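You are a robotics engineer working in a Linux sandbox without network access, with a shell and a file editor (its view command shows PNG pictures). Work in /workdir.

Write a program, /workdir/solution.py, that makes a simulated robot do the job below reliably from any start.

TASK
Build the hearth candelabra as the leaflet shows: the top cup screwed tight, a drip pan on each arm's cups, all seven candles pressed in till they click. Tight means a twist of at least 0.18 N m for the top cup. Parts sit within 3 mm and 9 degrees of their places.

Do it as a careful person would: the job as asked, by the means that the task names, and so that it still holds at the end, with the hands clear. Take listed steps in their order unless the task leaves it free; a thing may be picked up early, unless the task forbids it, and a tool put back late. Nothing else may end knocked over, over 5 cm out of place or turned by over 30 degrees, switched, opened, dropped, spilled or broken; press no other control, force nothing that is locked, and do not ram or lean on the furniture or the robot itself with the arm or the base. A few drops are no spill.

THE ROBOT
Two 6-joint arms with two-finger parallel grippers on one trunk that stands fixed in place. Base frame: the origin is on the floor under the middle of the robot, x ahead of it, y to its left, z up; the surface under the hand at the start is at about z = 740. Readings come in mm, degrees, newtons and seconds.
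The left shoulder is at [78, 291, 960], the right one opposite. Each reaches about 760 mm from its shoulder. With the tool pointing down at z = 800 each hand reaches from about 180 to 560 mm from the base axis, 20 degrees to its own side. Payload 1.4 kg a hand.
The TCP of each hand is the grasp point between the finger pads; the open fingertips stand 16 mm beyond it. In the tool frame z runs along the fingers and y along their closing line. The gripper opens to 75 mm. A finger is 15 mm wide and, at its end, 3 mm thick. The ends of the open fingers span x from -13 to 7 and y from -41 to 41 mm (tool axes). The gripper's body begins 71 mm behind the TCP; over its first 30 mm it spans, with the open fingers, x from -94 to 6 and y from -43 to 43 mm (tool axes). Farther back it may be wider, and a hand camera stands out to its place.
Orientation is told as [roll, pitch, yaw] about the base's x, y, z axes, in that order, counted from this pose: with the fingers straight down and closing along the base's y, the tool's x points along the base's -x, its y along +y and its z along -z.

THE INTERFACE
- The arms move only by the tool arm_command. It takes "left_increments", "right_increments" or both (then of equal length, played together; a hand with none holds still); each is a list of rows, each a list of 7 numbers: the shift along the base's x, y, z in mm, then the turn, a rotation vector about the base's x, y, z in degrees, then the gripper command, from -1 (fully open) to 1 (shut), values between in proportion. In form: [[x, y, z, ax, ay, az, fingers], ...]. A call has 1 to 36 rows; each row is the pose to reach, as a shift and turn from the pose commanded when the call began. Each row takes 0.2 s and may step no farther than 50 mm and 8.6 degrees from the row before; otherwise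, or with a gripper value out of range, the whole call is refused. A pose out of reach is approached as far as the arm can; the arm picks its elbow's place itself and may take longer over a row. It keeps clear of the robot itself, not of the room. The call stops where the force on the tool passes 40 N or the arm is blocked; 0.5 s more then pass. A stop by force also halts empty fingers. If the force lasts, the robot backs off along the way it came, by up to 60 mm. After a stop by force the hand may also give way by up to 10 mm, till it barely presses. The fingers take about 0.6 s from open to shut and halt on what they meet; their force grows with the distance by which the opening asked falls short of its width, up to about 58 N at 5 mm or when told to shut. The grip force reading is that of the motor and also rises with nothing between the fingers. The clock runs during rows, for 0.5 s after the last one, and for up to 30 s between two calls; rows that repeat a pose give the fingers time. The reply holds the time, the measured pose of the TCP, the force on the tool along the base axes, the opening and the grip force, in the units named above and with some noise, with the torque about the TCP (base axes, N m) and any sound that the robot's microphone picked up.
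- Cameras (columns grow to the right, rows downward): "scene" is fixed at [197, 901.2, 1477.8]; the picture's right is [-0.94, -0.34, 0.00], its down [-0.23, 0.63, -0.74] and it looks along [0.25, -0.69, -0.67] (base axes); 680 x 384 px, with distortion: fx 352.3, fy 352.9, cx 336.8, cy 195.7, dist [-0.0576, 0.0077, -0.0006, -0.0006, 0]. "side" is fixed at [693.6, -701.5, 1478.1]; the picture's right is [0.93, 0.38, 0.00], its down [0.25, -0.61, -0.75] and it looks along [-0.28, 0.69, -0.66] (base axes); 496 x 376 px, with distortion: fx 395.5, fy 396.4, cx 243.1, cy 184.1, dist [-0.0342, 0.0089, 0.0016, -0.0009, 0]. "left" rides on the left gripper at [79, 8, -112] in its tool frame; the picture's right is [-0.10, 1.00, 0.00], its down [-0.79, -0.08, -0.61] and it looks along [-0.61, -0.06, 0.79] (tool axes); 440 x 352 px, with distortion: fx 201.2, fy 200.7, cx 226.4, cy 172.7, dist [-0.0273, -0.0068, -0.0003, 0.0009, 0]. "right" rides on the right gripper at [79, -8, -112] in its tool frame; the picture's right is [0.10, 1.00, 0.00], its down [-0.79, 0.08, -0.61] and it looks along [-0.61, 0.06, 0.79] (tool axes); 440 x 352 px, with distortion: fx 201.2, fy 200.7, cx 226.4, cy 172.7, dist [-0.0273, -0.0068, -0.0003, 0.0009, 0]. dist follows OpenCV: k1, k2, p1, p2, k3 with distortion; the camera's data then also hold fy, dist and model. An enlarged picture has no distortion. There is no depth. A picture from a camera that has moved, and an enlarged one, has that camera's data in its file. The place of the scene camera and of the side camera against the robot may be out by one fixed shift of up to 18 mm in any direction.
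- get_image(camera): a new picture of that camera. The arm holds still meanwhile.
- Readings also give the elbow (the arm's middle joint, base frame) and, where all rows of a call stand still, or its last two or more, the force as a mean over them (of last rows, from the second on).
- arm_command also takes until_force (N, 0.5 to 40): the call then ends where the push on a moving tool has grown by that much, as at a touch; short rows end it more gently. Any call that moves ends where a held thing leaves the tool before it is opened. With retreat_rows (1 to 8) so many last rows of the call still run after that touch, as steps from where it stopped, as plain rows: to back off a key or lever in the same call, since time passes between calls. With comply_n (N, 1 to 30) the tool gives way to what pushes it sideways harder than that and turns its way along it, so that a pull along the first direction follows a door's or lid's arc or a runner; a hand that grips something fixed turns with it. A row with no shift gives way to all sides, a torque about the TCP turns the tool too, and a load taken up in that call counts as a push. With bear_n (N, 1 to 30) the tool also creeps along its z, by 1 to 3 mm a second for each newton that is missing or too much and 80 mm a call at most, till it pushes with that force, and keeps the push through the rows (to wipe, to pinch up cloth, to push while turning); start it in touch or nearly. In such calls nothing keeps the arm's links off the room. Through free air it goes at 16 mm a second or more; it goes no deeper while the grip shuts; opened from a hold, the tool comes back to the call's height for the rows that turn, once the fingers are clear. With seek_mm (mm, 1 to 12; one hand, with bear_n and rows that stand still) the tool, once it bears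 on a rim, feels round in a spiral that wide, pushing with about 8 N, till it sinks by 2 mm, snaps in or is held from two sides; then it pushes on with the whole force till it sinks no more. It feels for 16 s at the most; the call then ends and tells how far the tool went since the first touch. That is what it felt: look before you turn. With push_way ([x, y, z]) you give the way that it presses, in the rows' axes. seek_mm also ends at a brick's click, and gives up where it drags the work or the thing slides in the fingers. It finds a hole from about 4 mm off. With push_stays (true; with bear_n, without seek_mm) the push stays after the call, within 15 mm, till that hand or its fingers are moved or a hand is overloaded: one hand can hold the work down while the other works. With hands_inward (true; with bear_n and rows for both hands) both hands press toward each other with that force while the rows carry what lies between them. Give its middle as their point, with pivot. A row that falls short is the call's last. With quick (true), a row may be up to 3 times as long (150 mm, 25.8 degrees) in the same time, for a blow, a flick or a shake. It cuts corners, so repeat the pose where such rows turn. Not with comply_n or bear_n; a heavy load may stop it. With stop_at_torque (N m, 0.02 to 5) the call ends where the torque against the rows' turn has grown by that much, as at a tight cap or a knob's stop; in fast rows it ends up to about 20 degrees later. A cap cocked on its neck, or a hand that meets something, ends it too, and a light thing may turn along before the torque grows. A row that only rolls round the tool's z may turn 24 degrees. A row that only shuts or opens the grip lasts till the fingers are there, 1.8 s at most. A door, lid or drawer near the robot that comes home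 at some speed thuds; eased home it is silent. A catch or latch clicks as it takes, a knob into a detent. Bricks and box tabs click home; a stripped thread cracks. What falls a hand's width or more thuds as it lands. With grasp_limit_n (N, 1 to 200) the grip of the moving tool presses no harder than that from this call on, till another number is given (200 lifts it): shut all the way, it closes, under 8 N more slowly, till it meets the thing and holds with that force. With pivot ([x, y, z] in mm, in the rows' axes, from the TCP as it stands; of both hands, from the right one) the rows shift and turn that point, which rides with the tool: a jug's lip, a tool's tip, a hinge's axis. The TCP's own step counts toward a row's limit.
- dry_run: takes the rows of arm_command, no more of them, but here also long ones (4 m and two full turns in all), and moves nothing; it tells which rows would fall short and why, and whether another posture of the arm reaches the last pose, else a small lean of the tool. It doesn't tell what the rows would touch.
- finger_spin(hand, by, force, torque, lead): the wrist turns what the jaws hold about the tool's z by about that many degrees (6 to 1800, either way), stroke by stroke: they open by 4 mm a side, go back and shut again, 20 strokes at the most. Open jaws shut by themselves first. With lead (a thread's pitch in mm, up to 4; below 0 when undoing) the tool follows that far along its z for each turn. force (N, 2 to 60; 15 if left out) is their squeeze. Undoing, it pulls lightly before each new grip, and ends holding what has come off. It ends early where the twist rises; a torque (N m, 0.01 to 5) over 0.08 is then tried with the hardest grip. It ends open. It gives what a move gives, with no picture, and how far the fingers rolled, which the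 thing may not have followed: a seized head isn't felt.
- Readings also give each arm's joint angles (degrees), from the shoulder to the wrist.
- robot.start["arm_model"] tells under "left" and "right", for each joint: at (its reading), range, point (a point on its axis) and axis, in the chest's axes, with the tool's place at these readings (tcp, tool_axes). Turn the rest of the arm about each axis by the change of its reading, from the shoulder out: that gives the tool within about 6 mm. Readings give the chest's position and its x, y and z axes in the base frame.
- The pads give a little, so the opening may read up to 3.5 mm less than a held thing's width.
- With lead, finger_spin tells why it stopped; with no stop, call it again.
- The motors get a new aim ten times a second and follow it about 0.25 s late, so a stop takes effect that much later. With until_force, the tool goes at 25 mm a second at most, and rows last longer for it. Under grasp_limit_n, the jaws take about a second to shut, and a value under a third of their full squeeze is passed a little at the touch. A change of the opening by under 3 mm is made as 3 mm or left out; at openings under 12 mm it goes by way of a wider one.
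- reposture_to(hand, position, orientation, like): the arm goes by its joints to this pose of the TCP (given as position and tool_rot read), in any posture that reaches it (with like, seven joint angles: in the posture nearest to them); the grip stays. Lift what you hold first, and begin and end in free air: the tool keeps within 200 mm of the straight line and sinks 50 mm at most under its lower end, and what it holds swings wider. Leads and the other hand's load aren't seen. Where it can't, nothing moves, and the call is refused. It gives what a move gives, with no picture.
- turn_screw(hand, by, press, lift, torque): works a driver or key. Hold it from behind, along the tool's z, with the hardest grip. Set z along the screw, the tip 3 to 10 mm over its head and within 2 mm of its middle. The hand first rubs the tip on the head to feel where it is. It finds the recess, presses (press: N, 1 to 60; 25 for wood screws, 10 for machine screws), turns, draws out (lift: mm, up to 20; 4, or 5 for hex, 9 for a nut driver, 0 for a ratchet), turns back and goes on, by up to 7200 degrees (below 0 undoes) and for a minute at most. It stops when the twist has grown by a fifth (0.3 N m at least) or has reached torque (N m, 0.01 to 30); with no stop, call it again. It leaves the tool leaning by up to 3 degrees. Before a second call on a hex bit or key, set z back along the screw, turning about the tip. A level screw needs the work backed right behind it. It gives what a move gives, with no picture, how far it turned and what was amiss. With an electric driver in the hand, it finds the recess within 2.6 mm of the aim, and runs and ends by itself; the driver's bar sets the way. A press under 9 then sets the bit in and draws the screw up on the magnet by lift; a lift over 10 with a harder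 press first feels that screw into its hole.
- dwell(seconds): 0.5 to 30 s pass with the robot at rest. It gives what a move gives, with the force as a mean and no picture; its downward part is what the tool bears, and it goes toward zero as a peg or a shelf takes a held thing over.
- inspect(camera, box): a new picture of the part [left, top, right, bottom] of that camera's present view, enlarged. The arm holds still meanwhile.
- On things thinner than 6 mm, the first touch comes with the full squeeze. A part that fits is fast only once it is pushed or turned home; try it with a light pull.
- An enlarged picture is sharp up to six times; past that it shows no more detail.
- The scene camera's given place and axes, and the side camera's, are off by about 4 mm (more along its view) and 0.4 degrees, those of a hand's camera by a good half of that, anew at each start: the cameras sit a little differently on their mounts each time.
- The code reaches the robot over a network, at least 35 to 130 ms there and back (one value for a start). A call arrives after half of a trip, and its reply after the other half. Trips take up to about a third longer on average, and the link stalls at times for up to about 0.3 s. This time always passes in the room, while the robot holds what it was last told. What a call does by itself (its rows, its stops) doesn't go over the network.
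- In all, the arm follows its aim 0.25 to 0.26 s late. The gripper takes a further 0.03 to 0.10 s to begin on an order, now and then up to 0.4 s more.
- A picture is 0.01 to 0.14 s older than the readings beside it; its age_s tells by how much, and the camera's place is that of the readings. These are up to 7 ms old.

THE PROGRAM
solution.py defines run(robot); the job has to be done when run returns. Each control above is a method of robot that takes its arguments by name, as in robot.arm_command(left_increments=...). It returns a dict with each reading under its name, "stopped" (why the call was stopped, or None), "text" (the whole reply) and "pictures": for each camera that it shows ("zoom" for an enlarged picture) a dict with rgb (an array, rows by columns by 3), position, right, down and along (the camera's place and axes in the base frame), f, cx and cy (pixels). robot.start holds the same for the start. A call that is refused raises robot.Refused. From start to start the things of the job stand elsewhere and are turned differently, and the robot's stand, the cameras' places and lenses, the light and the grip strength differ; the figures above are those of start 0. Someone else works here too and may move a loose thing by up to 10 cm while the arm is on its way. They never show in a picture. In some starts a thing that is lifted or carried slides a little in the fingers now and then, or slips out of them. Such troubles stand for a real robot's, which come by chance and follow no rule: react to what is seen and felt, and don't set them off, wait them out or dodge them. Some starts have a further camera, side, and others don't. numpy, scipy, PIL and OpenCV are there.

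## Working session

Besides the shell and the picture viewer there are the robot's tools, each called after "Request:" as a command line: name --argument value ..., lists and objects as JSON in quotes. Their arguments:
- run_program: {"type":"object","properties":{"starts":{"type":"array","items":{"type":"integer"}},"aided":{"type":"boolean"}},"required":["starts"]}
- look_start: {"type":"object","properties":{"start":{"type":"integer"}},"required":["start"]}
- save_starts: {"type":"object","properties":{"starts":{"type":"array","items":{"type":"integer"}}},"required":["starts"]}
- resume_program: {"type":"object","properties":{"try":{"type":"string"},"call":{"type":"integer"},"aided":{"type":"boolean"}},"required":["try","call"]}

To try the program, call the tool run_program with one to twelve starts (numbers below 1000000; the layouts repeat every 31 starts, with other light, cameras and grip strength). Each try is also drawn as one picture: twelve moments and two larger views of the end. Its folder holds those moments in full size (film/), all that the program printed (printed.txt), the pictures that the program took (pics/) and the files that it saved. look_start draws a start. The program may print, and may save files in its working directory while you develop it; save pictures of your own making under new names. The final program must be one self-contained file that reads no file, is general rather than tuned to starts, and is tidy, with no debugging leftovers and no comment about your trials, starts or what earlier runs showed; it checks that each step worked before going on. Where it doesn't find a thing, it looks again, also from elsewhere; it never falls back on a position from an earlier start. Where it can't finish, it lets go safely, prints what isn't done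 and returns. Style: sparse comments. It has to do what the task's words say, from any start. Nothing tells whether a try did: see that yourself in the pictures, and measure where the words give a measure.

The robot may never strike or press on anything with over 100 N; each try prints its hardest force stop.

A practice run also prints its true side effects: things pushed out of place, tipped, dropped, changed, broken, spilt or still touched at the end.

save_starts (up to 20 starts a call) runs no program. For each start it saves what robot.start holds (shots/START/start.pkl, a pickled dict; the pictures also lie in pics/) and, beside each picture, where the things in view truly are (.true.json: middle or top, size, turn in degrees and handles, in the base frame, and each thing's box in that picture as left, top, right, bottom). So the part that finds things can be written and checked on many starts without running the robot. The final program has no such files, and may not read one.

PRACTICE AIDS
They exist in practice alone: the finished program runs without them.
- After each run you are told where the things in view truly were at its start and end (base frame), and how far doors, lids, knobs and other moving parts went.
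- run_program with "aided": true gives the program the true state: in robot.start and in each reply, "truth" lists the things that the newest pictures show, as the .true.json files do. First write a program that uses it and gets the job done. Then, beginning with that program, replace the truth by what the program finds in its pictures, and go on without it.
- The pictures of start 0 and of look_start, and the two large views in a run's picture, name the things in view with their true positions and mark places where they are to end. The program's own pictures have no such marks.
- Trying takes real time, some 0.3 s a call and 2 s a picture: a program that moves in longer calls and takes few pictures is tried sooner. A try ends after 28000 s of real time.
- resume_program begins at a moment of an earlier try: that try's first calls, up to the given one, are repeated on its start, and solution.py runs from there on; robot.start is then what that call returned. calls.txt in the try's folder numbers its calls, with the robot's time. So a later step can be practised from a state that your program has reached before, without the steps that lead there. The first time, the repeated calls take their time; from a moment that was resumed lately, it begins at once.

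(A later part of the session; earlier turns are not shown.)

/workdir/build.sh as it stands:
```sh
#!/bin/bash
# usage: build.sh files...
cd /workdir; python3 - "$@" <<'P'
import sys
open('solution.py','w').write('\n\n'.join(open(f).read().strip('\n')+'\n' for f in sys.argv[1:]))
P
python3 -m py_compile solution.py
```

```bash
cd /workdir && cat src/i_scan.py src/j_handle.py src/k_stage.py
```

```text
# ---------------------------------------------------------------- finding things on the table

COLOURS = {"wood": [RACK], "brass": [FOOT, *ARMS, CUP, PAN, SLEEVE], "pale": [CANDLE]}
AREAS = {"wood": (3000, 40000), "brass": (200, 9000), "pale": (250, 5000)}
# From where to look: the bearing (outward) and distance from the shoulder, the height, the tool's turn and its lean.
OUTLOOKS = [(20, 340, 1050, 0, 15), (0, 340, 980, 40, 0), (-30, 300, 980, 75, -15), (-30, 260, 980, 30, 0),
            (-30, 460, 980, -40, 15), (30, 380, 1020, 40, 15), (-5, 440, 1000, 0, 15), (-45, 300, 980, 10, 0),
            (-25, 500, 1030, 0, 30), (15, 220, 980, 0, 0), (5, 460, 1010, -25, 25), (-20, 380, 1100, 0, 30)]


def in_sight(hand, pic, kind, T):
    """The share of a thing that is in the picture and not behind the gripper."""
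    points = apply(T, kind.skin)
    return np.mean(pic.sees(points) & ~hidden(points, pic.eye, gripper_solids(round(hand.width)), hand.pose))


def resting_poses(kind, tilt, pic, pixel):
    """A thing's poses, all round, with its most striking spot on a pixel."""
    period = 360 if tilt == 90 or kind in ARMS else 360 // len(kind.spins)
    for yaw in (0,) if kind.round and tilt != 90 else range(0, period, 10):
        T = resting(kind, pose((0, 0, 0), about("z", yaw) @ about("y", tilt)))
        spot = apply(T, kind.spot)
        yield shifted(T, pic.on_level(pixel, spot[2]) - spot)


def agreement(pic, mask, kind, T, blockers):
    """How well the patches of a colour and the thing's parts of that colour cover each other."""
    model, shown = cover(pic, [(kind.patches, T)]), mask.astype(np.uint8)
    cv2.drawContours(shown, cv2.findContours(shown, cv2.RETR_EXTERNAL, cv2.CHAIN_APPROX_SIMPLE)[0], -1, 1, -1)
    near = morph(model, cv2.MORPH_DILATE, min(8 * pic.scale(T[:3, 3]), 30)) & ~cover(pic, blockers)
    return (near & model & (shown > 0)).sum() / ((near & (model | (shown > 0))).sum() + 1)


def best_match(bench, hand, pic, colour, choices):
    """The (kind, fit) that explains a picture best among choices of (kind, poses), or None."""
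    blockers, masks = bench.blockers(hand, pic), colour_masks(pic, hand.table_tint)
    mask = ~masks["table"] if colour == "wood" else masks[colour]
    rough = [(*found, kind) for kind, poses in choices
             for found in search(pic, kind.solids, poses, 60 if kind is RACK else 15, blockers, 3)[:1]]
    best, most = None, 0
    for _, T, kind in sorted(rough, key=lambda item: -item[0])[:4]:
        spread = bench.belief.spread(hand.camera.errors(apply(T, kind.spot))) + np.diag(vec(4, 4, 0, 0, 0, 4) ** 2)
        fit = locate(pic, kind.solids, T, kind.spot, spread, blockers, kind.round, 10)
        agreed = agreement(pic, mask, kind, fit.T, blockers)
        say("    match", kind.name, round(T[2, 2]), _, fit.support, agreed)
        if fit.support > 0.42 and agreed > 0.45 and fit.support + agreed > most:
            best, most = (kind, fit), fit.support + agreed
    return best


def identify(bench, hand, wide, pixel, colour):
    """Looks closely at a patch of colour, and adds the thing that it turns out to be."""
    pic = hand.zoom([wide.on_level(pixel, TABLE + 20)], 150 if colour == "wood" else 65)
    kinds = [kind for kind in COLOURS[colour] if kind not in ARMS[1:]]
    match = pic and best_match(bench, hand, pic, colour, [(kind, list(resting_poses(kind, tilt, wide, pixel)))
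                                                          for kind in kinds for tilt in kind.tilts])
    if match and match[0] in ARMS:
        cup = match[1].T @ pose(match[0].spot)
        choices = [(kind, cup @ spun((-4, -2, 0, 2, 4)) @ pose(-kind.spot)) for kind in ARMS]
        choices = [(kind, poses) for kind, poses in choices if in_sight(hand, wide, kind, poses[2]) > 0.85]
        pic = choices and hand.zoom(apply(choices[0][1][2], choices[0][0].skin), 15)
        match = pic and best_match(bench, hand, pic, colour, choices)
    if not match or match[0] not in bench.missing() or in_sight(hand, wide, match[0], match[1].T) < 0.6:
        return
    kind, fit = match
    thing = bench.add(kind, resting(kind, fit.T), sigma=ON_TABLE * [5, 5, 1, 1, 1, 3])
    if not bench.believe(pic, against(thing, hand.camera, apply(thing.pose, kind.spot)), thing.pose, kind.spot, fit):
        bench.forget(thing)
    elif kind is RACK:
        count_candles(bench, hand, thing)
    say("  found", kind.name, thing in bench.things, thing.middle)


def count_candles(bench, hand, rack):
    eye = apply(inv(rack.pose), hand.camera.pose[:3, 3])
    for hole in sorted(RACK_HOLES, key=lambda hole: np.linalg.norm(hole - eye)):
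        T = rack.pose @ pose(hole)
        if CANDLE in bench.missing() and all(apart(t.pose, T) > 15 for t in bench.things):
            candle = bench.add(CANDLE, T, rack, SEATED)
            if not bench.measure(hand, candle, least=0.55):
                bench.forget(candle)


def scan(bench, hand):
    """Takes a wide picture, forgets the things that are gone from it and looks for those that are missing."""
    pic = hand.view()
    gripper = morph(cover(pic, bench.blockers(hand, pic)[:1]), cv2.MORPH_DILATE, 4)
    if hand.table_tint is None:
        x, y, _ = np.moveaxis(pic.on_level(np.dstack(np.indices(gripper.shape)[::-1]), TABLE), 2, 0)
        hand.table_tint = np.median(tints(pic)[~gripper & (np.abs(x - 450) < 150) & (np.abs(y) < 450)], 0)
    masks = colour_masks(pic, hand.table_tint)
    table = morph(masks["table"], cv2.MORPH_OPEN, 2) & ~gripper
    for thing in [t for t in bench.things if t.parent is None and in_sight(hand, pic, t.kind, t.pose) > 0.6]:
        if deviation(bench.belief.spread(against(thing, hand.camera, thing.middle))) > 3:
            bench.measure(hand, thing)
            pic.T = hand.camera.pose
        own = cover(pic, [(thing.kind.solids, thing.pose)]) & ~gripper
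        if (own & table).sum() > 0.7 * own.sum() and not any(t.seat for t in bench.things if t.root is thing):
            bench.forget(thing)
    for rack in bench.of(RACK):
        if in_sight(hand, pic, RACK, raised(rack.pose, 70)) > 0.6:
            count_candles(bench, hand, rack)
    inside, cut = filled(pic, [b for b in blobs(table) if len(b) > 400][:1]), gripper.copy()
    cut[[0, -1]] = cut[:, [0, -1]] = True
    for colour, kinds in COLOURS.items():
        mask = morph(masks[colour], cv2.MORPH_CLOSE, 8 if colour == "wood" else 1)
        for blob in blobs(mask & ~morph(cover(pic, bench.blockers(hand, pic)), cv2.MORPH_DILATE, 3)):
            area = len(blob) / pic.scale(pic.on_level(blob.mean(0), TABLE)) ** 2
            if (set(kinds) & bench.missing() and AREAS[colour][0] < area < AREAS[colour][1]
                    and share(inside, blob) > 0.4 and share(cut, blob) < 0.01
                    and share(cover(pic, bench.blockers(hand, pic)[1:]), blob) < 0.5):
                say("  seed", colour, pic.on_level(blob.mean(0), TABLE + 15), area)
                identify(bench, hand, pic, blob.mean(0), colour)
                pic.T = hand.camera.pose
    if deviation(bench.belief.spread(hand.camera.errors(pic.on_level(pic.centre, TABLE)))) < 12:
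        return [(pic, table, masks["pale"] & ~gripper)]
    return []


def chart(bench, views):
    """Finds the table's edges, and puts up walls where something pale, like the leaflet, stands at its back."""
    cells = np.dstack([*np.meshgrid(np.arange(100, 900, 10), np.arange(-900, 1000, 10)), np.full((190, 80), TABLE)])
    table, blocked = np.zeros((2, 190, 80), bool)
    for pic, table_pixels, pale in views:
        known = morph(cover(pic, [(t.kind.solids, t.pose) for t in bench.things]), cv2.MORPH_DILATE, 8)
        for grid, mask in ((table, table_pixels), (blocked, morph(pale & ~known, cv2.MORPH_OPEN, 2))):
            grid |= pic.sees(cells) & (sample(mask.astype(np.float32), pic.project(cells)) > 0.9)
    if not blobs(table):
        raise Trouble("the table isn't found")
    columns, rows = blobs(table)[0].T
    bench.table_edges = ConvexHull(cells[rows, columns, :2]).equations
    behind = cells[morph(blocked & ~table, cv2.MORPH_OPEN, 1) & (cells[..., 0] > 600)]
    for y in range(-600, 801, 50):
        strip = behind[np.abs(behind[:, 1] - y) <= 25, 0]
        if len(strip):
            bench.walls.append((pose((strip.min() + 150, y, TABLE)), vec(150, 25, 240), 0.0))


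def look_from(bench, hand, outlook):
    azimuth, radius, height, yaw, lean = outlook
    p = shoulder(hand.side) * [1, 1, 0] + radius * heading(azimuth * SIDE[hand.side]) + height * UP
    T = tool_pose(p, (azimuth + yaw) * SIDE[hand.side], lean)
    bench.park(bench.other(hand))
    if not bench.is_free(hand, T, 25):
        return []
    hand.opening = 75.0
    bench.travel(hand, T)
    return scan(bench, hand)


def survey(bench, hands):
    """Looks from one place after another as long as something is missing; the first time it also charts the table."""
    first, views = bench.table_edges is None, []
    for batch in (OUTLOOKS[:4], OUTLOOKS[4:8], OUTLOOKS[8:]):
        for hand, outlook in itertools.product(hands, batch):
            if bench.missing() or first and outlook in OUTLOOKS[:4]:
                views += look_from(bench, hand, outlook)
    if first:
        chart(bench, views)


def look_round(bench, thing, loose):
    """Measures a thing from other places, till it is seen."""
    skin, options = apply(thing.pose, thing.kind.skin), []
    for hand, yaw, lean in itertools.product(bench.hands, (0, -40, 40), (0, 20, 40, 60)):
        T = tool_pose(thing.middle, bearing(thing.middle - shoulder(hand.side)) + yaw, lean) @ pose((-30, 0, -130))
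        if bench.is_free(hand, T, 25):
            eye = apply(T, hand.camera.T[:3, 3])
            behind = [hidden(skin, eye, t.kind.solids, t.pose) for t in bench.things if t is not thing]
            options.append((np.any(behind, 0).mean() + 0.1 * (hand is not bench.hands[0]), hand, T))
    for _, hand, T in sorted(options, key=lambda option: option[0])[:3]:
        bench.park(bench.other(hand))
        bench.travel(hand, T)
        if bench.measure(hand, thing, loose):
            return True
    return False
# ---------------------------------------------------------------- taking and putting down

def grip(bench, thing, plan):
    """Shuts the fingers on a thing, after a close look at it."""
    hand, width, name = plan.hand, plan.grasp.width, thing.kind.name
    bench.park(bench.other(hand))
    hold, rise = inv(thing.pose @ plan.spin) @ plan.take, hover_over(thing, plan.take)
    hand.opening = width + FINGER_ROOM
    bench.travel(hand, raised(plan.take, rise))
    bench.belief.doubt(thing.root, ON_TABLE * [0.2, 0.2, 0, 0, 0, 0.3], 1.0)
    if not bench.measure(hand, thing, {thing.root: SHIFTED}):
        if thing.seat is None and not any(t.seat for t in bench.things if t.root is thing):
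            bench.forget(thing)
        raise Trouble(f"the {name} isn't where it was")
    T = thing.pose @ plan.spin @ hold
    if apart(T, plan.take) > 12 or np.linalg.norm(twist_to(T, np.zeros(3), plan.take)[3:]) > 8:
        raise Trouble(f"the {name} has moved")
    hand.reach(raised(T, rise - 8), 3)
    hand.reach(T, 2, 4)
    hand.fingers(0, grasp_limit_n=200)
    if not width - 5 < hand.width < width + 3:
        hand.fingers(width + FINGER_ROOM)
        raise Trouble(f"the {name} isn't in the fingers")
    bench.attach(thing, thing.pose @ plan.spin, hand, IN_HAND)
    thing.T[1, 3] -= apply(thing.T, thing.kind.middle)[1]
    hand.held, hand.held_width = thing, width


def pick(bench, thing, plan):
    grip(bench, thing, plan)
    thing.seat = None
    plan.hand.slide(raised(plan.hand.pose, 40), 5)
    bench.measure(plan.hand, thing, {thing: SLID})


def carry(bench, hand, target):
    """Takes the held thing to hover over the place that suits the hand best, and gives that place."""
    thing = hand.held
    merits = bench.puts(hand, target, inv(thing.T), hand.held_width, bench.space())
    if merits.max() == -np.inf:
        raise Trouble(f"the {thing.kind.name} can't be put down as it is held")
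    place = target.places[merits.argmax()]
    bench.travel(hand, target.frame @ at_height(place, target.hover) @ inv(thing.T))
    return place


def look_at_held(bench, hand):
    bench.belief.doubt(hand.held, IN_HAND / 3, 1.0)
    return bench.measure(hand, hand.held, {hand.held: SLID})


def let_go(bench, hand, T, parent=None, sigma=ON_TABLE):
    thing, hand.held = hand.held, None
    bench.attach(thing, T, parent, sigma)
    hand.send([hand.q] * 3)
    hand.fingers(hand.held_width + FINGER_ROOM)


def set_down(bench, hand, target):
    thing = hand.held
    place = carry(bench, hand, target)
    look_at_held(bench, hand)
    hand.reach(raised(place, 12) @ inv(thing.T), 2.5)
    hand.reach(raised(place, -1.5) @ inv(thing.T), 3, 3)
    let_go(bench, hand, resting(thing.kind, thing.pose))
    hand.slide(raised(hand.pose, hover_over(thing, hand.pose)))
    if not bench.measure(hand, thing, {thing: SHIFTED}):
        bench.forget(thing)
        raise Trouble(f"the {thing.kind.name} isn't where it was put")


def move(bench, thing, target):
    plan = bench.plan(thing, target)
    if plan is None:
        raise Trouble(f"the {thing.kind.name} can't be moved")
    say("MOVE", thing.kind.name, thing.middle, "to", target.places[0, :3, 3], plan.hand.side, plan.merit, plan.grasp.cost)
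    pick(bench, thing, plan)
    set_down(bench, plan.hand, target)
# ---------------------------------------------------------------- the leaflet's design

Seat = collections.namedtuple("Seat", "name kind holder x z yaw mouth tolerance")


def leaflet():
    """The seats in the order of the steps. A part's underside meets its holder at the height `mouth`."""
    seats, z = [], ROSETTE_TOP
    for n, arm in enumerate(ARMS):
        seats += [Seat(f"sleeve {n + 1}", SLEEVE, FOOT, 0, z, 0, ROD_TOP, 2.0),
                  Seat(arm.name, arm, FOOT, 0, z + SLEEVE_HEIGHT, 60 * n, ROD_TOP, 1.2)]
        z += SLEEVE_HEIGHT + HUB_HEIGHT
    ends = [(arm, end * ARM_SPANS[arm.name]) for arm in ARMS for end in (-1, 1)]
    return [*seats, Seat("top cup", CUP, FOOT, 0, z, 0, ROD_TOP, 0.6),
            *(Seat(f"drip pan on the {arm.name}", PAN, arm, x, FLANGE_TOP, 0, SOCKET_TOP, 0.8) for arm, x in ends),
            *(Seat(f"candle on the {arm.name}", CANDLE, arm, x, SOCKET_FLOOR, 0, SOCKET_TOP, 1.2) for arm, x in ends),
            Seat("candle in the top cup", CANDLE, CUP, 0, CUP_FLOOR, 0, CUP_TOP, 1.2)]


SEATS = leaflet()


def place_of(seat):
    return pose((seat.x, 0, seat.z)) @ spun(seat.yaw)


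def ghosts_at(site):
    """The finished candelabra with its foot at a pose."""
    frames, ghosts = {FOOT: site}, [Thing(FOOT, site)]
    for seat in SEATS:
        frames[seat.kind] = frames[seat.holder] @ place_of(seat)
        ghosts.append(Thing(seat.kind, frames[seat.kind]))
    return ghosts


# ---------------------------------------------------------------- making room on the table

@contextlib.contextmanager
def supposing(thing, T):
    before = thing.T, thing.parent
    thing.T, thing.parent = T, None
    try:
        yield
    finally:
        thing.T, thing.parent = before


def shadow(*things):
    """Points that fill what the things cover when seen from above."""
    return np.concatenate([apply(t.pose, t.kind.middle + k * (t.kind.skin[::3] - t.kind.middle))[:, :2]
                           for t in things for k in (1, 0.6, 0.25)])


def gap_between(things, others):
    return cKDTree(shadow(*others)).query(shadow(*things))[0].min()


def spans(points):
    """How far points lie from the left and from the right shoulder's axis."""
    return np.array([np.linalg.norm(points[..., :2] - shoulder(side)[:2], axis=-1) for side in SIDE])


def table_target(kind, T, tipped=False):
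    """A part that is being stood up may be let go while it still leans a little."""
    tilts = vec(0, -8, 8, -16, 16) if tipped else vec(0)
    places = T @ kind.spins @ pose((0, 0, 0), about("y", tilts))[:, None]
    places = raised(places, TABLE - apply(places, kind.skin)[..., 2].min(-1))
    return Target(None, places, T[2, 3] + 30, np.abs(tilts)[:, None] / 8)


def stops_for(bench, thing, ghosts, tilt):
    """Free places on the table, as poses and targets, the handiest first."""
    kind = thing.kind
    taken = cKDTree(shadow(*(t for t in [*bench.things, *ghosts] if t is not thing)))
    spots = np.array([(x, y, TABLE) for x in range(240, 521, 20) for y in range(-600, 601, 20)], float)
    room, reach = taken.query(spots[:, :2])[0] - min(kind.radius, 45), spans(spots)
    costs = (np.abs(reach - 340).min(0) + 0.15 * np.linalg.norm(spots - thing.middle, axis=1)
             + 2 * np.maximum(70 - room, 0))
    chosen = []
    for k in np.argsort(costs):
        if room[k] < 20 or any(np.linalg.norm(spots[k] - c) < 55 for c in chosen) or not bench.on_table(spots[k], 45):
            continue
        chosen.append(spots[k])
        out = bearing(spots[k] - shoulder(list(SIDE)[reach[:, k].argmin()]))
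        for yaw in (0, 180, 40, -40, 140, -140, 90, -90) if tilt == 90 else (0,) if kind.round else (0, 30, -30, 60, -60, 90):
            T = resting(kind, pose(spots[k], about("z", out + yaw) @ about("y", tilt)) @ pose(-kind.middle))
            points = shadow(Thing(kind, T))
            if taken.query(points)[0].min() > 20 and bench.on_table(points, 15):
                yield T, table_target(kind, T, tipped=tilt == 0 and not thing.upright)
        if len(chosen) == 16:
            return


def next_stop(bench, thing, is_good, ghosts):
    """The first of at most two stops on the table that bring a thing to a good place; None if there is none."""
    last = []
    for T, stop in stops_for(bench, thing, ghosts, 0):
        with supposing(thing, T):
            if not is_good():
                continue
        if bench.plan(thing, stop, slack=np.inf):
            return stop
        last.append(stop)
        if len(last) == 8:
            break
    for T, stop in stops_for(bench, thing, ghosts, 90 if not thing.upright else 0) if last else ():
        if bench.plan(thing, stop, slack=np.inf):
            with supposing(thing, T):
                if any(bench.plan(thing, second, slack=np.inf) for second in last[:3]):
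                    return stop
    return None


def loose_parts(bench):
    return [t for t in bench.things if t.parent is None and t.kind not in (FOOT, RACK)]


def stays_handy(bench, thing, ghosts):
    """Whether a thing can still be taken with room to spare when the candelabra has been built so far."""
    ghosts = [g for g in ghosts if g.kind is not CANDLE and (g.kind is not PAN or thing.kind is PAN)]
    if gap_between([thing], ghosts) > 150:
        return True
    others = [t for t in loose_parts(bench) + bench.of(FOOT) if t is not thing]
    free, hemmed = bench.plan(thing, None, (), others), bench.plan(thing, None, ghosts, others)
    return gap_between([thing], ghosts) > 12 and (not free or bool(hemmed) and hemmed.merit > min(free.merit - 0.6, -1.2))


def make_room(bench, ghosts):
    """Moves the parts away that the candelabra would hem in, as far as they can be moved now."""
    for _ in range(12):
        stops = ((thing, next_stop(bench, thing, functools.partial(stays_handy, bench, thing, ghosts), ghosts))
                 for thing in loose_parts(bench) if not stays_handy(bench, thing, ghosts))
        thing, stop = next(((thing, stop) for thing, stop in stops if stop), (None, None))
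        if stop is None:
            return
        move(bench, thing, stop)


def site_cost(bench, site, others):
    """How ill a pose of the foot suits both arms and the things on the table; `others` maps them to their shadows."""
    star = ghosts_at(site)
    cups, pans = np.array([g.T[:3, 3] for g in star if g.kind is PAN]), shadow(*star[:14])[::5]
    reach, giver = spans(site[:3, 3]), spans(cups)[spans(bench.of(RACK)[0].middle).argmin()]
    cost = (max(reach.min() - 375, 0) / 15) ** 2 + (max(reach.max() - 420, 0) / 60) ** 2
    cost += (np.maximum(giver - 450, 0) ** 2).sum() / 70 ** 2 + (np.maximum(260 - cups[:, 0], 0) ** 2).sum() / 35 ** 2
    for thing, points in others.items():
        gap = points.query(pans)[0].min()
        if thing.kind is RACK:
            cost += (max(100 - gap, 0) / 28) ** 2
        else:
            cost += np.clip((40 - gap) / 25, 0, 1) * (3 if thing.kind in ARMS else 0.6)
    return cost


def sites(bench):
    """Poses for the foot within good reach of both arms, the best first."""
    foot = bench.of(FOOT)[0]
    others = {t: cKDTree(shadow(t)) for t in loose_parts(bench) + bench.of(RACK)}
    spots = [p for p in itertools.product(range(290, 451, 20), range(-120, 161, 20), [TABLE]) if bench.on_table(p, 80)]
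    options = [(1.0, pose(p) @ spun(yaw)) for p in spots for yaw in range(0, 180, 15)]
    options += [(0.0, foot.pose @ spun(yaw)) for yaw in (0, 60, 120)]
    options = [(cost + site_cost(bench, T, others), T) for cost, T in options if spans(T[:3, 3]).min() < 402]
    say("SITES", [(round(c, 1), T[:2, 3], round(bearing(T[:3, 0]))) for c, T in sorted(options, key=lambda option: option[0])[:3]])
    return [T for _, T in sorted(options, key=lambda option: option[0])]


def place_foot(bench):
    """Clears a site and puts the foot there, with its x axis along the long arm to come."""
    foot = bench.of(FOOT)[0]
    for site in sites(bench)[:40]:
        ghosts, target = ghosts_at(site), table_target(FOOT, site)
        in_way = [t for t in loose_parts(bench) if gap_between([t], ghosts[:1]) < 15]
        stays = apart(site, foot.pose) < 0.1
        if not stays and not (bench.plan(foot, target, without=in_way, slack=np.inf)
                              and all(bench.plan(t, slack=np.inf) for t in in_way)):
            continue
        make_room(bench, ghosts)
        if not stays:
            if any(gap_between([t], ghosts[:1]) < 10 for t in loose_parts(bench)):
                continue
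            move(bench, foot, target)
        foot.T = foot.T @ spun(60 * round(wrap(bearing(site[:3, 0]) - bearing(foot.pose[:3, 0])) / 60))
        foot.home = True
        make_room(bench, ghosts_at(foot.pose))
        return
    raise Trouble("there is no place for the foot")
```

```bash
cd /workdir && cat src/l_build.py exp/dev_base.py tmp/fake.py tmp/rehearse.py
```

```text
# ---------------------------------------------------------------- putting parts together

THREAD_START, PITCH = 169.5, 1.25
TIGHT_READING = 0.48


def target_of(bench, seat):
    """A ring may drop the last bit down the rod; the top cup is set on the start of its thread, held from above."""
    holder = bench.of(seat.holder)[0]
    if seat.kind is CUP:
        return Target(holder, pose((0, 0, THREAD_START)) @ CUP.spins, ROD_TOP + 14, 0.0, CUP.grasps[:1])
    drops = vec(0, *(drop for drop in (15, 30, 45) if seat.holder is FOOT and seat.z + drop < 140))
    return Target(holder, raised(place_of(seat), drops)[:, None] @ seat.kind.spins, seat.mouth + 14, drops[:, None] / 15)


def look_at_seat(bench, hand, seat):
    holder = bench.of(seat.holder)[0]
    return bench.measure(hand, holder, {holder.root: SHIFTED}, None if seat.holder is FOOT else vec(seat.x, 0, seat.mouth))


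def aim(bench, hand, seat, hover):
    """Brings the held thing to a pose over its holder, by looking at both."""
    thing, holder = hand.held, bench.of(seat.holder)[0]
    bench.belief.doubt(holder, vec(0.3, 0.3, 0.15, 0.15, 0.15, 0.8), 1.0)
    for attempt in range(7):
        look_at_held(bench, hand)
        if not look_at_seat(bench, hand, seat):
            raise Trouble(f"the {holder.kind.name} isn't where it was")
        error = twist_to(holder.pose @ hover, np.zeros(3), thing.pose)
        say("  aim", error, np.sqrt(bench.belief.spread(against(thing, holder, thing.pose[:3, 3])).diagonal()))
        if np.linalg.norm(error[:2]) < seat.tolerance * (1 + attempt / 8) and np.linalg.norm(error[3:]) < 1.5 and attempt:
            return
        if np.linalg.norm(error[:2]) > 10:
            hand.slide(holder.pose @ raised(hover, 8) @ inv(thing.T))
        hand.settle(holder.pose @ hover @ inv(thing.T), seat.tolerance, 1 + (attempt > 1))


def descend(bench, hand, seat, place):
    """Slides the held thing down to its place, in stages; False if it meets something on the way."""
    thing, holder = hand.held, bench.of(seat.holder)[0]

    def height():
        return (inv(holder.pose) @ thing.pose)[2, 3]

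    bottom = place[2, 3] - (5 if seat.kind is CUP else 2)
    for z in sorted({max(seat.mouth - depth, bottom) for depth in (10, 31, np.inf)}, reverse=True):
        T = holder.pose @ at_height(place, z) @ inv(thing.T)
        hand.slide(T, 1.5 if z > seat.mouth - 15 else 3.5)
        if height() > max(z + 5, place[2, 3] + 3):
            hand.settle(T, 2, 1)
        say("  stage", z, height())
        if height() > z + 7:
            return False
    if seat.kind is CUP:
        bench.belief.doubt(hand.play, 2 * PLAY, 1.0)
        look_at_seat(bench, hand, seat)
        say("  cup", height())
    return height() < place[2, 3] + (2.3 if seat.kind is CUP else 5)


def insert(bench, hand, seat):
    target = target_of(bench, seat)
    place = carry(bench, hand, target)
    for _ in range(3):
        aim(bench, hand, seat, at_height(place, seat.mouth + 6))
        if descend(bench, hand, seat, place):
            return place
        hand.slide(target.frame @ at_height(place, target.hover) @ inv(hand.held.T), 4)
    raise Trouble(f"the {seat.name} doesn't go on")


def press(hand, T):
    """Pushes the held candle down at a tool pose, harder and harder, till it clicks."""
    q = hand.joints(T)
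    for force in range(6, 29, 2):
        if "snap" in hand.heard:
            break
        hand.send([q + k * SHAKE for k in swings(0.6, 0.4, 2)] + [q] * 2, push=force)
        say("  push", force, hand.reply[hand.side + "_contact_force"], twist_to(T, np.zeros(3), hand.pose))
    hand.send([q] * 2)
    return "snap" in hand.heard


def roll_to(hand, foot, z, angle, step, **options):
    """Rolls the upright tool round the rod to an angle, counted from the arm's plane; False where the torque stops it."""
    out = bearing(foot.pose[:3, 3] - shoulder(hand.side))
    now = wrap(bearing(-hand.pose[:3, 0]) - out)
    angles = np.linspace(now, angle, int(abs(angle - now) / step) + 2)[1:]
    return hand.follow(hand.joints(tool_pose(apply(foot.pose, (0, 0, z)), out + angles, 0)), **options)


def tighten(bench, hand, foot, z):
    """Turns the cup on by small steps with the hardest grip; False if it still turns freely."""
    roll_to(hand, foot, z, 40, 14)
    hand.resync()
    hand.reach(pose(apply(foot.pose, (0, 0, z)), hand.pose[:3, :3]), 1.5)
    hand.fingers(0, grasp_limit_n=200)
    T, twist = hand.pose, 0.0
    for angle in np.arange(3, 46, 1.5):
        hand.send([hand.joints(pose(T[:3, 3], about("z", -angle) @ T[:3, :3]))] * 2)
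        twist = hand.reply[hand.side + "_wrist_torque"][2]
        say("  twist", angle, twist, twist_to(T, np.zeros(3), hand.pose)[5])
        if twist > TIGHT_READING:
            break
    hand.send([hand.q] * 2)
    hand.fingers(54)
    return twist > TIGHT_READING


def screw_on(bench, hand, cup):
    """Runs the cup down its thread, stroke by stroke with a light grip, and tightens it."""
    foot, z = cup.parent, cup.T[2, 3]
    hand.fingers(54)
    for _ in range(18):
        roll_to(hand, foot, z + 37, 113, 14)
        hand.fingers(0, grasp_limit_n=20)
        if hand.width < 20:
            hand.fingers(54)
            break
        free = roll_to(hand, foot, z + 36, -113, 12, stop_at_torque=0.12)
        say("  stroke", free, z, hand.width, hand.reply[hand.side + "_wrist_torque"], hand.reply[hand.side + "_contact_force"])
        hand.fingers(54)
        z = max(z - PITCH * 0.6, cup.seat.z)
        if not free and tighten(bench, hand, foot, z + 37):
            return True
    return False


def check(bench, hand, thing, rise):
    """Lifts the hand off a part that was just let go, and looks whether it sits in its place."""
    hand.slide(raised(hand.pose, max(rise, hover_over(thing, hand.pose))))
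    seat = thing.seat
    if not bench.measure(hand, thing, {thing: PERCHED}) and not look_round(bench, thing, {thing: PERCHED}):
        bench.forget(thing)
        raise Trouble(f"the {seat.name} isn't on the candelabra")
    off = thing.T[:3, 3] - place_of(seat)[:3, 3]
    say("  seated", seat.name, off, thing.T[2, 2])
    return np.linalg.norm(off) < 3 and thing.T[2, 2] > math.cos(math.radians(7))


def choose(bench, seat):
    """The part that is best brought to a seat and the plan for it; where none can be, one is shifted first."""
    target = target_of(bench, seat)
    for _ in range(4):
        parts = [t for t in bench.of(seat.kind) if t.seat is None]
        plans = [(bench.plan(t, target), t) for t in parts]
        plans = [(plan, t) for plan, t in plans if plan]
        if plans:
            return max(plans, key=lambda item: item[0].merit)
        ghosts = ghosts_at(bench.of(FOOT)[0].pose)
        stops = ((t, next_stop(bench, t, functools.partial(bench.plan, t, target, slack=np.inf), ghosts)) for t in parts)
        thing, stop = next(((t, stop) for t, stop in stops if stop), (None, None))
        if stop is None:
            break
        move(bench, thing, stop)
    raise Trouble(f"no {seat.kind.name} can be brought to its place")


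def fit_part(bench, seat):
    holder, target = bench.of(seat.holder)[0], target_of(bench, seat)
    thing = next((t for t in bench.things if t.seat is seat), None)
    if thing is None:
        plan, thing = choose(bench, seat)
        say("FIT", seat.name, thing.middle, plan.hand.side, plan.merit, plan.grasp.cost)
        pick(bench, thing, plan)
        plan.hand.heard = ""
        place = insert(bench, plan.hand, seat)
    else:
        plan = bench.plan(thing, target)
        say("REFIT", seat.name, thing.T[:3, 3])
        if plan is None:
            raise Trouble(f"the {seat.name} isn't home and can't be reached")
        grip(bench, thing, plan)
        place = min(target.places, key=lambda T: np.linalg.norm(twist_to(holder.pose @ T, np.zeros(3), thing.pose)))
        plan.hand.settle(holder.pose @ place @ inv(thing.T), 2, 1)
    hand, fast = plan.hand, True
    thing.seat = seat
    if seat.kind is CANDLE:
        fast = press(hand, holder.pose @ place @ inv(thing.T))
    if seat.kind is CUP:
        roll_to(hand, holder, (inv(holder.pose) @ hand.pose)[2, 3] - 3, -113, 10)
        let_go(bench, hand, holder.pose @ place, holder, SEATED)
        fast = screw_on(bench, hand, thing)
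        bench.attach(thing, holder.pose @ place_of(seat), holder, SEATED * [1, 1, 6, 1, 1, 1])
    else:
        let_go(bench, hand, holder.pose @ at_height(place, seat.z), holder, SEATED)
    thing.home = check(bench, hand, thing, target.hover - place[2, 3]) and fast
    if not thing.home:
        raise Trouble(f"the {seat.name} isn't home")


# ---------------------------------------------------------------- the job

def undone(bench):
    return [seat for seat in SEATS if not any(t.seat is seat and t.home for t in bench.things)]


def put_aside(bench, hand):
    thing = hand.held
    thing.seat = None
    look_at_held(bench, hand)
    ghosts = [g for foot in bench.of(FOOT) if foot.home for g in ghosts_at(foot.pose)]
    for tilt in thing.kind.tilts:
        for _, stop in stops_for(bench, thing, ghosts, tilt):
            if bench.puts(hand, stop, inv(thing.T), hand.held_width, bench.space()).max() > -np.inf:
                return set_down(bench, hand, stop)
    raise Trouble(f"there is no place for the {thing.kind.name}")


def free_hands(bench):
    """Gets both hands empty and away from the things."""
    for hand in bench.hands:
        if hand.dropped:
            bench.forget(hand.held)
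            hand.held = None
        if hand.held:
            foot = next((t for t in bench.of(FOOT) if t is not hand.held), None)
            if foot and np.linalg.norm((hand.held.pose - foot.pose)[:2, 3]) < 15:
                hand.slide(raised(hand.pose, max(TABLE + ROD_TOP + 14 - hand.held.pose[2, 3], 0)), 4)
            put_aside(bench, hand)
        elif bench.space().clearance(hand.spheres(hand.q, hand.width)) < 15:
            hand.fingers(max(hand.opening, 30))
            hand.slide(raised(hand.pose, 50))


def next_step(bench):
    free_hands(bench)
    if bench.missing():
        hands = sorted(bench.hands, key=lambda hand: -hand.reply["t"])
        if bench.table_edges is not None:
            hands[0].fingers(75) if bench.is_free(hands[0], hands[0].pose, 10) else None
            scan(bench, hands[0])
        survey(bench, hands)
    if FOOT in bench.missing() or RACK in bench.missing():
        raise Trouble("the foot or the rack isn't found")
    if not bench.of(FOOT)[0].home:
        place_foot(bench)
    else:
        fit_part(bench, undone(bench)[0])


def run(robot):
    bench, failures, trouble = Bench(robot), 0, None
    for hand in bench.hands:
        bench.calibrate(hand)
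    work(bench)


def work(bench):
    failures, trouble, robot = 0, None, bench.hands[0].robot
    while undone(bench) and failures < 6:
        try:
            next_step(bench)
            failures = 0
            snap(bench)
        except (Trouble, robot.Refused) as error:
            failures, trouble = failures + 1, error
            say("TROUBLE", error)
    for tidy in (free_hands, lambda b: b.park(b.hands[0]), lambda b: b.park(b.hands[1])):
        with contextlib.suppress(Trouble, robot.Refused):
            tidy(bench)
    if undone(bench):
        print(f"Stopped: {trouble}. Not done: {', '.join(seat.name for seat in undone(bench))}.")
    else:
        print("The candelabra is built.")
import pickle, traceback, time, io, os
np.set_printoptions(precision=2, suppress=True, linewidth=170)
class Rec:
    """Logs calls."""
    def __init__(s, robot):
        s.r=robot; s.start=robot.start; s.Refused=robot.Refused; s.calls=[]; s.notes=[]; s.n=0; s.truth=robot.start.get('truth'); s.fits=[]; s.t=robot.start.get('t',0)
    def __getattr__(s, name):
        if name.startswith('__'): raise AttributeError(name)
        def call(**k):
            s.n+=1
            r=getattr(s.r,name)(**k)
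            if r.get('truth'): s.truth=r['truth']
            s.t=r.get('t',s.t)
            s.calls.append((s.n,name,k,{a:({c:{x:y for x,y in p.items() if x!='rgb'} for c,p in b.items()} if a=='pictures' and b else b) for a,b in r.items()}))
            if r.get('stopped'): say('STOP',name,r['stopped'])
            snd=[l for l in r.get('text','').split('\n') if 'sound' in l.lower() or 'heard' in l.lower()]
            if snd: say('SOUND',snd)
            return r
        return call
REC=None
def say(*a):
    REC.notes.append(f'[{REC.n} {REC.t:.0f}s] '+' '.join(('%.2f'%x if isinstance(x,float) else str(x)) for x in a))
_locate=locate
def locate(pic,solids,T,pivot,spread,blockers=(),is_round=False,reach=np.inf):
    f=_locate(pic,solids,T,pivot,spread,blockers,is_round,reach)
    name=next((k.name for k in globals().values() if isinstance(k,Kind) and k.solids is solids),None) or next((k.name for k in ARMS if k.solids is solids),'gripper')
    d=twist_to(T,pivot,f.T)
    if reach==np.inf: say('  fit',name,'sup %.2f n %d'%(f.support,f.count),'d',d.round(1),'sd',np.sqrt(spread.diagonal()).round(1))
    REC.fits.append(dict(n=REC.n,name=name,cam=pic.T.copy(),T0=T.copy(),T=f.T.copy(),support=f.support,pivot=pivot,spread=spread,blockers=[(next((k.name for k in KINDS_ALL if k.solids is s),None) or ('g',round(2*abs(s[1].corners[0,1]))),w.copy()) for s,w in blockers]))
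    return f
KINDS_ALL=[k for k in list(globals().values()) if isinstance(k,Kind)]+ARMS
_upd=Belief.update
def upd(s,*a,**k):
    ok=_upd(s,*a,**k)
    if not ok: say('  GATED')
    return ok
Belief.update=upd
class Pk(pickle.Pickler):
    def persistent_id(s,o):
        if isinstance(o,Rec): return 'robot'
        if isinstance(o,Kind): return 'kind:'+o.name
        if isinstance(o,Seat): return 'seat:%d'%[x is o for x in SEATS].index(True)
        if isinstance(o,type) and o.__name__ in globals() and globals()[o.__name__] is o and o.__module__==Kind.__module__: return 'class:'+o.__name__
    def reducer_override(s,o):
        if type(o).__module__==Kind.__module__ and not isinstance(o,type) and hasattr(o,'__dict__') and not callable(o):
            return object.__new__,(type(o),),o.__dict__
        return NotImplemented
class Upk(pickle.Unpickler):
    def persistent_load(s,k):
        if k=='robot': return REC
        if k.startswith('seat:'): return SEATS[int(k[5:])]
        if k.startswith('kind:'): return next(x for x in KINDS_ALL if x.name==k[5:])
        return globals()[k[6:]]
def snap(b,tag=''):
    with open(f'snap_{REC.n}.pkl','wb') as f: Pk(f).dump(b)
    say('SNAP',REC.n,tag)
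def unsnap(path):
    b=Upk(open(path,'rb')).load(); REC.n=int(path.split('_')[-1][:-4]); return b
def from_truth(b,start):
    import json,glob
    seen={}
    for f in glob.glob(f'/workdir/shots/{start%31}/pics/*.true.json'):
        for t in json.load(open(f))['things']: seen[(t['name'],tuple(t['centre']))]=t
    K={'candelabra foot':FOOT,'brass sleeve':SLEEVE,'drip pan':PAN,'top cup':CUP,'long iron arm':ARMS[0],'medium iron arm':ARMS[1],'short iron arm':ARMS[2]}
    cs=[]
    for t in seen.values():
        x,y,z=t['centre']; R=about('z',t['yaw'])
        if t['name']=='top cup': R=R@about('y',90); b.add(CUP,pose(vec(x,y,TABLE+15.7)-R[:,2]*20.5,R))
        elif t['name'] in K: b.add(K[t['name']],pose((x,y,TABLE),R))
        elif t['name']=='dinner candle': cs.append((vec(x,y,TABLE),R))
    p,R=max(cs,key=lambda c:c[0][1]); rack=b.add(RACK,pose(p,R)@pose((78,26,0)))
    b.table_edges=np.array([[-1,0,min(min(apply(t.pose,t.kind.skin)[:,0]) for t in b.things if t.kind not in ARMS)-25],[0,-1,-480],[0,1,-650]],float)
    for h in RACK_HOLES[:7]: b.add(CANDLE,rack.T@pose(h),rack,SEATED)
def of(b,kind): return [t for t in b.things if t.kind is kind]
def err(h,T): return twist_to(T,np.zeros(3),h.pose).round(1)
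def force(h): return np.array(h.reply[h.side+'_contact_force'])
def truth(name): return [(t['centre'],t['yaw'],t['tilt']) for t in REC.truth if t['name']==name] if isinstance(REC.truth,list) else [(t['centre'],t['yaw'],t['tilt']) for t in REC.truth['things'] if t['name']==name]
job=run
def main(robot): job(robot)
def run(robot):
    global REC
    REC=Rec(robot); t0=time.time()
    try: main(REC)
    except Exception: say(traceback.format_exc()[-900:]); print(REC.notes[-1][-500:])
    finally:
        open('notes.txt','w').write('\n'.join(REC.notes)+'\n'); pickle.dump((REC.calls,REC.fits),open('log.pkl','wb')); print('calls',REC.n,'real',int(time.time()-t0),'cpu',int(time.process_time()))

def at(b,kind,x,y): return min(of(b,kind),key=lambda t:np.hypot(t.middle[0]-x,t.middle[1]-y))
def shot(robot,name=None,P=None,span=110,cam='side',start=0):
    if P is None: robot.get_image(camera=cam)
    else:
        pic=Picture(pickle.load(open(f'/workdir/shots/{start}/start.pkl','rb'))['pictures'][cam]); u=pic.project(np.array(P,float)); s=span*pic.scale(np.array(P,float))
        robot.inspect(camera=cam,box=[float(v) for v in (u[0]-s,u[1]-s*.75,u[0]+s,u[1]+s*.75)])
    if name: say('TRUTH',name,truth(name))
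def traced(cls,*names):
    for name in names:
        def wrap_(f,name=name):
            def g(s,*a,**k):
                r=f(s,*a,**k)
                T=next((x for x in a if isinstance(x,np.ndarray) and x.shape==(4,4)),None); h=s if isinstance(s,Hand) else next((x for x in a if isinstance(x,Hand)),None)
                say('   ',name,h.side[0] if h else '',*([T[:3,3].round(0),'err',err(h,T),'F',force(h).round(0)] if T is not None and h else [x for x in a if isinstance(x,(int,float))]),*(['w',h.width] if name=='fingers' else []))
                return r
            return g
        setattr(cls,name,wrap_(getattr(cls,name)))
traced(Hand,"slide","settle","fingers","resync"); traced(Bench,'travel')
"""A crude offline robot: kinematics only, with perfect sight, to catch plain errors before a real run."""
import pickle,sys,numpy as np,os,traceback
from scipy.spatial.transform import Rotation
os.makedirs('/tmp/fake',exist_ok=True); os.chdir('/tmp/fake')
g={'__name__':'sol'}; exec(compile(open('/workdir/solution.py').read(),'solution.py','exec'),g)
g['Bench'].measure=lambda *a,**k:True
g['Bench'].calibrate=lambda *a,**k:True
g['FRICTION']*=0; g['SHAKE']*=0; g['BIAS_LIMIT']*=0; g['SAG']*=0; g['STIFFNESS']*=1e6
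_grip=g['grip']
def grip(b,thing,plan): R.w=plan.grasp.width; return _grip(b,thing,plan)
g['grip']=grip
g['scan']=lambda *a:[]
_un=g['unsnap']
def unsnap(p):
    b=_un(p)
    for h in b.hands: R.me.T[h.side]=h.command.copy(); h.bias*=0
    R.me.start.update(R.me.reply())
    return b
g['unsnap']=unsnap
class R:
    w=0
    class Refused(Exception): pass
    def __init__(s,n):
        R.me=s; s.start=pickle.load(open(f'/workdir/shots/{n}/start.pkl','rb')); s.start['truth']=[]; s.state={k:v for k,v in s.start.items() if k!='pictures'}; s.T={h:g['reading'](s.start,h) for h in g['SIDE']}
    def reply(s):
        for h,T in s.T.items():
            s.state[h+'_position']=list(T[:3,3]); s.state[h+'_tool_rot']=list(Rotation.from_matrix(T[:3,:3]@g['TOOL_DOWN']).as_euler('xyz',degrees=True))
        return dict(s.state,stopped=None,text='')
    def arm_command(s,**k):
        for h in s.T:
            if h+'_increments' in k:
                r=k[h+'_increments'][-1]; s.T[h]=g['pose'](s.T[h][:3,3]+r[:3],g['turn'](r[3:6])@s.T[h][:3,:3]); s.state[h+'_gripper_width']=(1-r[6])*37.5 or R.w-1
        return dict(s.reply(),heard='snap',stopped='torque' if 'stop_at_torque' in k else None,left_wrist_torque=[0,0,1],right_wrist_torque=[0,0,1])
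    def reposture_to(s,**k): return s.reply()
    dwell=finger_spin=reposture_to
    def get_image(s,camera): return {'pictures':{camera:s.start['pictures'][camera]}}
    def inspect(s,camera,box): return {'pictures':{'zoom':s.start['pictures'][camera]}}
if __name__=='__main__': g['run'](R(int(sys.argv[1]) if len(sys.argv)>1 else 0))
"""offline rehearsal of the whole job with perfect sight: rehearse.py n..."""
import sys,time; sys.path.insert(0,'/workdir/tmp')
import fake,lay,pickle; g=fake.g; np=g['np']
g['snap']=lambda *a:None
def rehearse(n,show=False):
    r=fake.R(n%31); R=g['REC']=g['Rec'](r); b=g['Bench'](R); g['from_truth'](b,n); t0=time.time()
    if n>=31:
        rng=np.random.default_rng(n); d=rng.normal(0,18,2)
        for t in b.things:
            if t.parent is None: t.T=g['displaced'](t.T,t.kind.middle,np.r_[d+rng.normal(0,3,2),0,0,0,rng.uniform(-180,180) if t.kind in(g['CUP'],g['FOOT']) else rng.normal(0,2)])
    far=max(g['apply'](t.pose,t.kind.skin)[:,0].max() for t in b.things if t.kind is not g['RACK'] and abs(t.middle[1])<250)
    b.walls=[(g['pose']((max(far+15,690)+150,0,740)),g['vec'](150,250,240),0.0)]
    before=pickle.loads(pickle.dumps([(t.kind.name,t.pose) for t in b.things])); kinds={k.name:k for k in g['KINDS_ALL']}
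    import io,contextlib; out=io.StringIO()
    with contextlib.redirect_stdout(out): g['work'](b)
    N=R.notes; open(f'/tmp/fake/notes{n}.txt','w').write('\n'.join(N))
    moves=[x.split('MOVE ')[1].split(' [')[0] for x in N if 'MOVE' in x]; worst=sorted((float(x.split()[-2]),x.split('FIT ')[1].split(' [')[0],x.split()[-1]) for x in N if '] FIT' in x)[:2]
    f=b.of(g['FOOT'])[0].pose
    print(n,out.getvalue().strip()[:90],f[:2,3].round(),round(g['bearing'](f[:3,0])),'moves',len(moves),[m for m in moves if m not in('drip pan','sleeve','foot')],worst,{x.split('TROUBLE')[1] for x in N if 'TROUBLE' in x} or '','%.0fs'%(time.time()-t0),flush=True)
    return lay.plan_view(g,[g['Thing'](kinds[k],T) for k,T in before],n,extra=g['ghosts_at'](f)[:14])
if __name__=='__main__':
    from multiprocessing import Pool
    ns=[int(a) for a in sys.argv[1:]] if len(sys.argv)!=3 else range(int(sys.argv[1]),int(sys.argv[2]))
    with Pool(2) as p: lay.grid(p.map(rehearse,ns,1),4)
```

```bash
cd /workdir && ./build.sh src/*.py exp/dev_base.py && export OMP_NUM_THREADS=1 OPENBLAS_NUM_THREADS=1 && (nohup python3 tmp/rehearse.py 0 31 > tmp/reh.txt 2>&1 &) ; sleep 2; ls runs/025_start*/pics | tail -5; cat tmp/sheet.py tmp/lay.py
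```

```text
075_right.png
077_zoom.json
077_zoom.png
084_left.json
084_left.png
import sys,cv2,numpy as np
def sheet(ims,cols,out='/workdir/tmp/a.png',size=None,labels=None):
    if size is None: size=(max(i.shape[1] for i in ims),max(i.shape[0] for i in ims))
    L=[]
    for n,i in enumerate(ims):
        k=min(size[0]/i.shape[1],size[1]/i.shape[0])
        j=cv2.resize(i,None,fx=k,fy=k,interpolation=cv2.INTER_CUBIC if k>1 else cv2.INTER_AREA) if abs(k-1)>1e-6 else i
        if j.ndim==2: j=np.dstack([j]*3)
        c=np.zeros((size[1],size[0],3),np.uint8); c[:j.shape[0],:j.shape[1]]=j[:size[1],:size[0]]
        if labels: cv2.putText(c,str(labels[n]),(3,14),0,0.45,(255,255,0),1,cv2.LINE_AA)
        L.append(c)
    while len(L)%cols: L.append(np.zeros_like(L[0]))
    cv2.imwrite(out,np.vstack([np.hstack(L[i:i+cols]) for i in range(0,len(L),cols)])[...,::-1])
import sys; sys.path.insert(0,'/workdir/tmp')
import numpy as np, cv2
def plan_view(g,things,label='',k=.27,extra=()):
    W,H=int(1400*k),int(640*k); im=np.full((H,W,3),235,np.uint8)
    px=lambda P:np.c_[(800-P[:,1])*k,(780-P[:,0])*k]
    for s in g['SIDE']:
        c=px(g['shoulder'](s)[None])[0]
        for r in (425,):cv2.circle(im,tuple(int(v) for v in c),int(r*k),(200,200,255),1)
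    col={'foot':(150,150,150),'rack':(190,140,80),'candle':(255,255,255),'top cup':(255,0,0),'sleeve':(0,130,0),'drip pan':(230,180,0)}
    for t,ghost in [(t,0) for t in things]+[(t,1) for t in extra]:
        for s in t.kind.solids:
            P=np.concatenate(s.hulls()); h=cv2.convexHull((px(g['apply'](t.pose,P))*16).astype(np.int32))
            if ghost: cv2.polylines(im,[h],True,(255,0,255),1,cv2.LINE_AA,4)
            else: cv2.fillConvexPoly(im,h,col.get(t.kind.name,(30,30,30)),cv2.LINE_AA,4)
    cv2.drawMarker(im,tuple(int(v) for v in px(np.array([[350,0]]))[0]),(0,0,255),cv2.MARKER_CROSS,8)
    cv2.putText(im,str(label),(3,12),0,.4,(0,0,0),1); cv2.rectangle(im,(0,0),(W-1,H-1),(0,0,0),1)
    return im
def grid(ims,cols,out='/workdir/tmp/a.png'):
    ims=list(ims)+[ims[0]*0]*(-len(ims)%cols)
    cv2.imwrite(out,np.vstack([np.hstack(ims[i:i+cols]) for i in range(0,len(ims),cols)])[...,::-1])
if __name__=='__main__':
    import fake; g=fake.g; ims=[]
    for n in range(31):
        b=g['Bench'](fake.R(n)); g['from_truth'](b,n); ims.append(plan_view(g,b.things,n))
    grid(ims,4)
```

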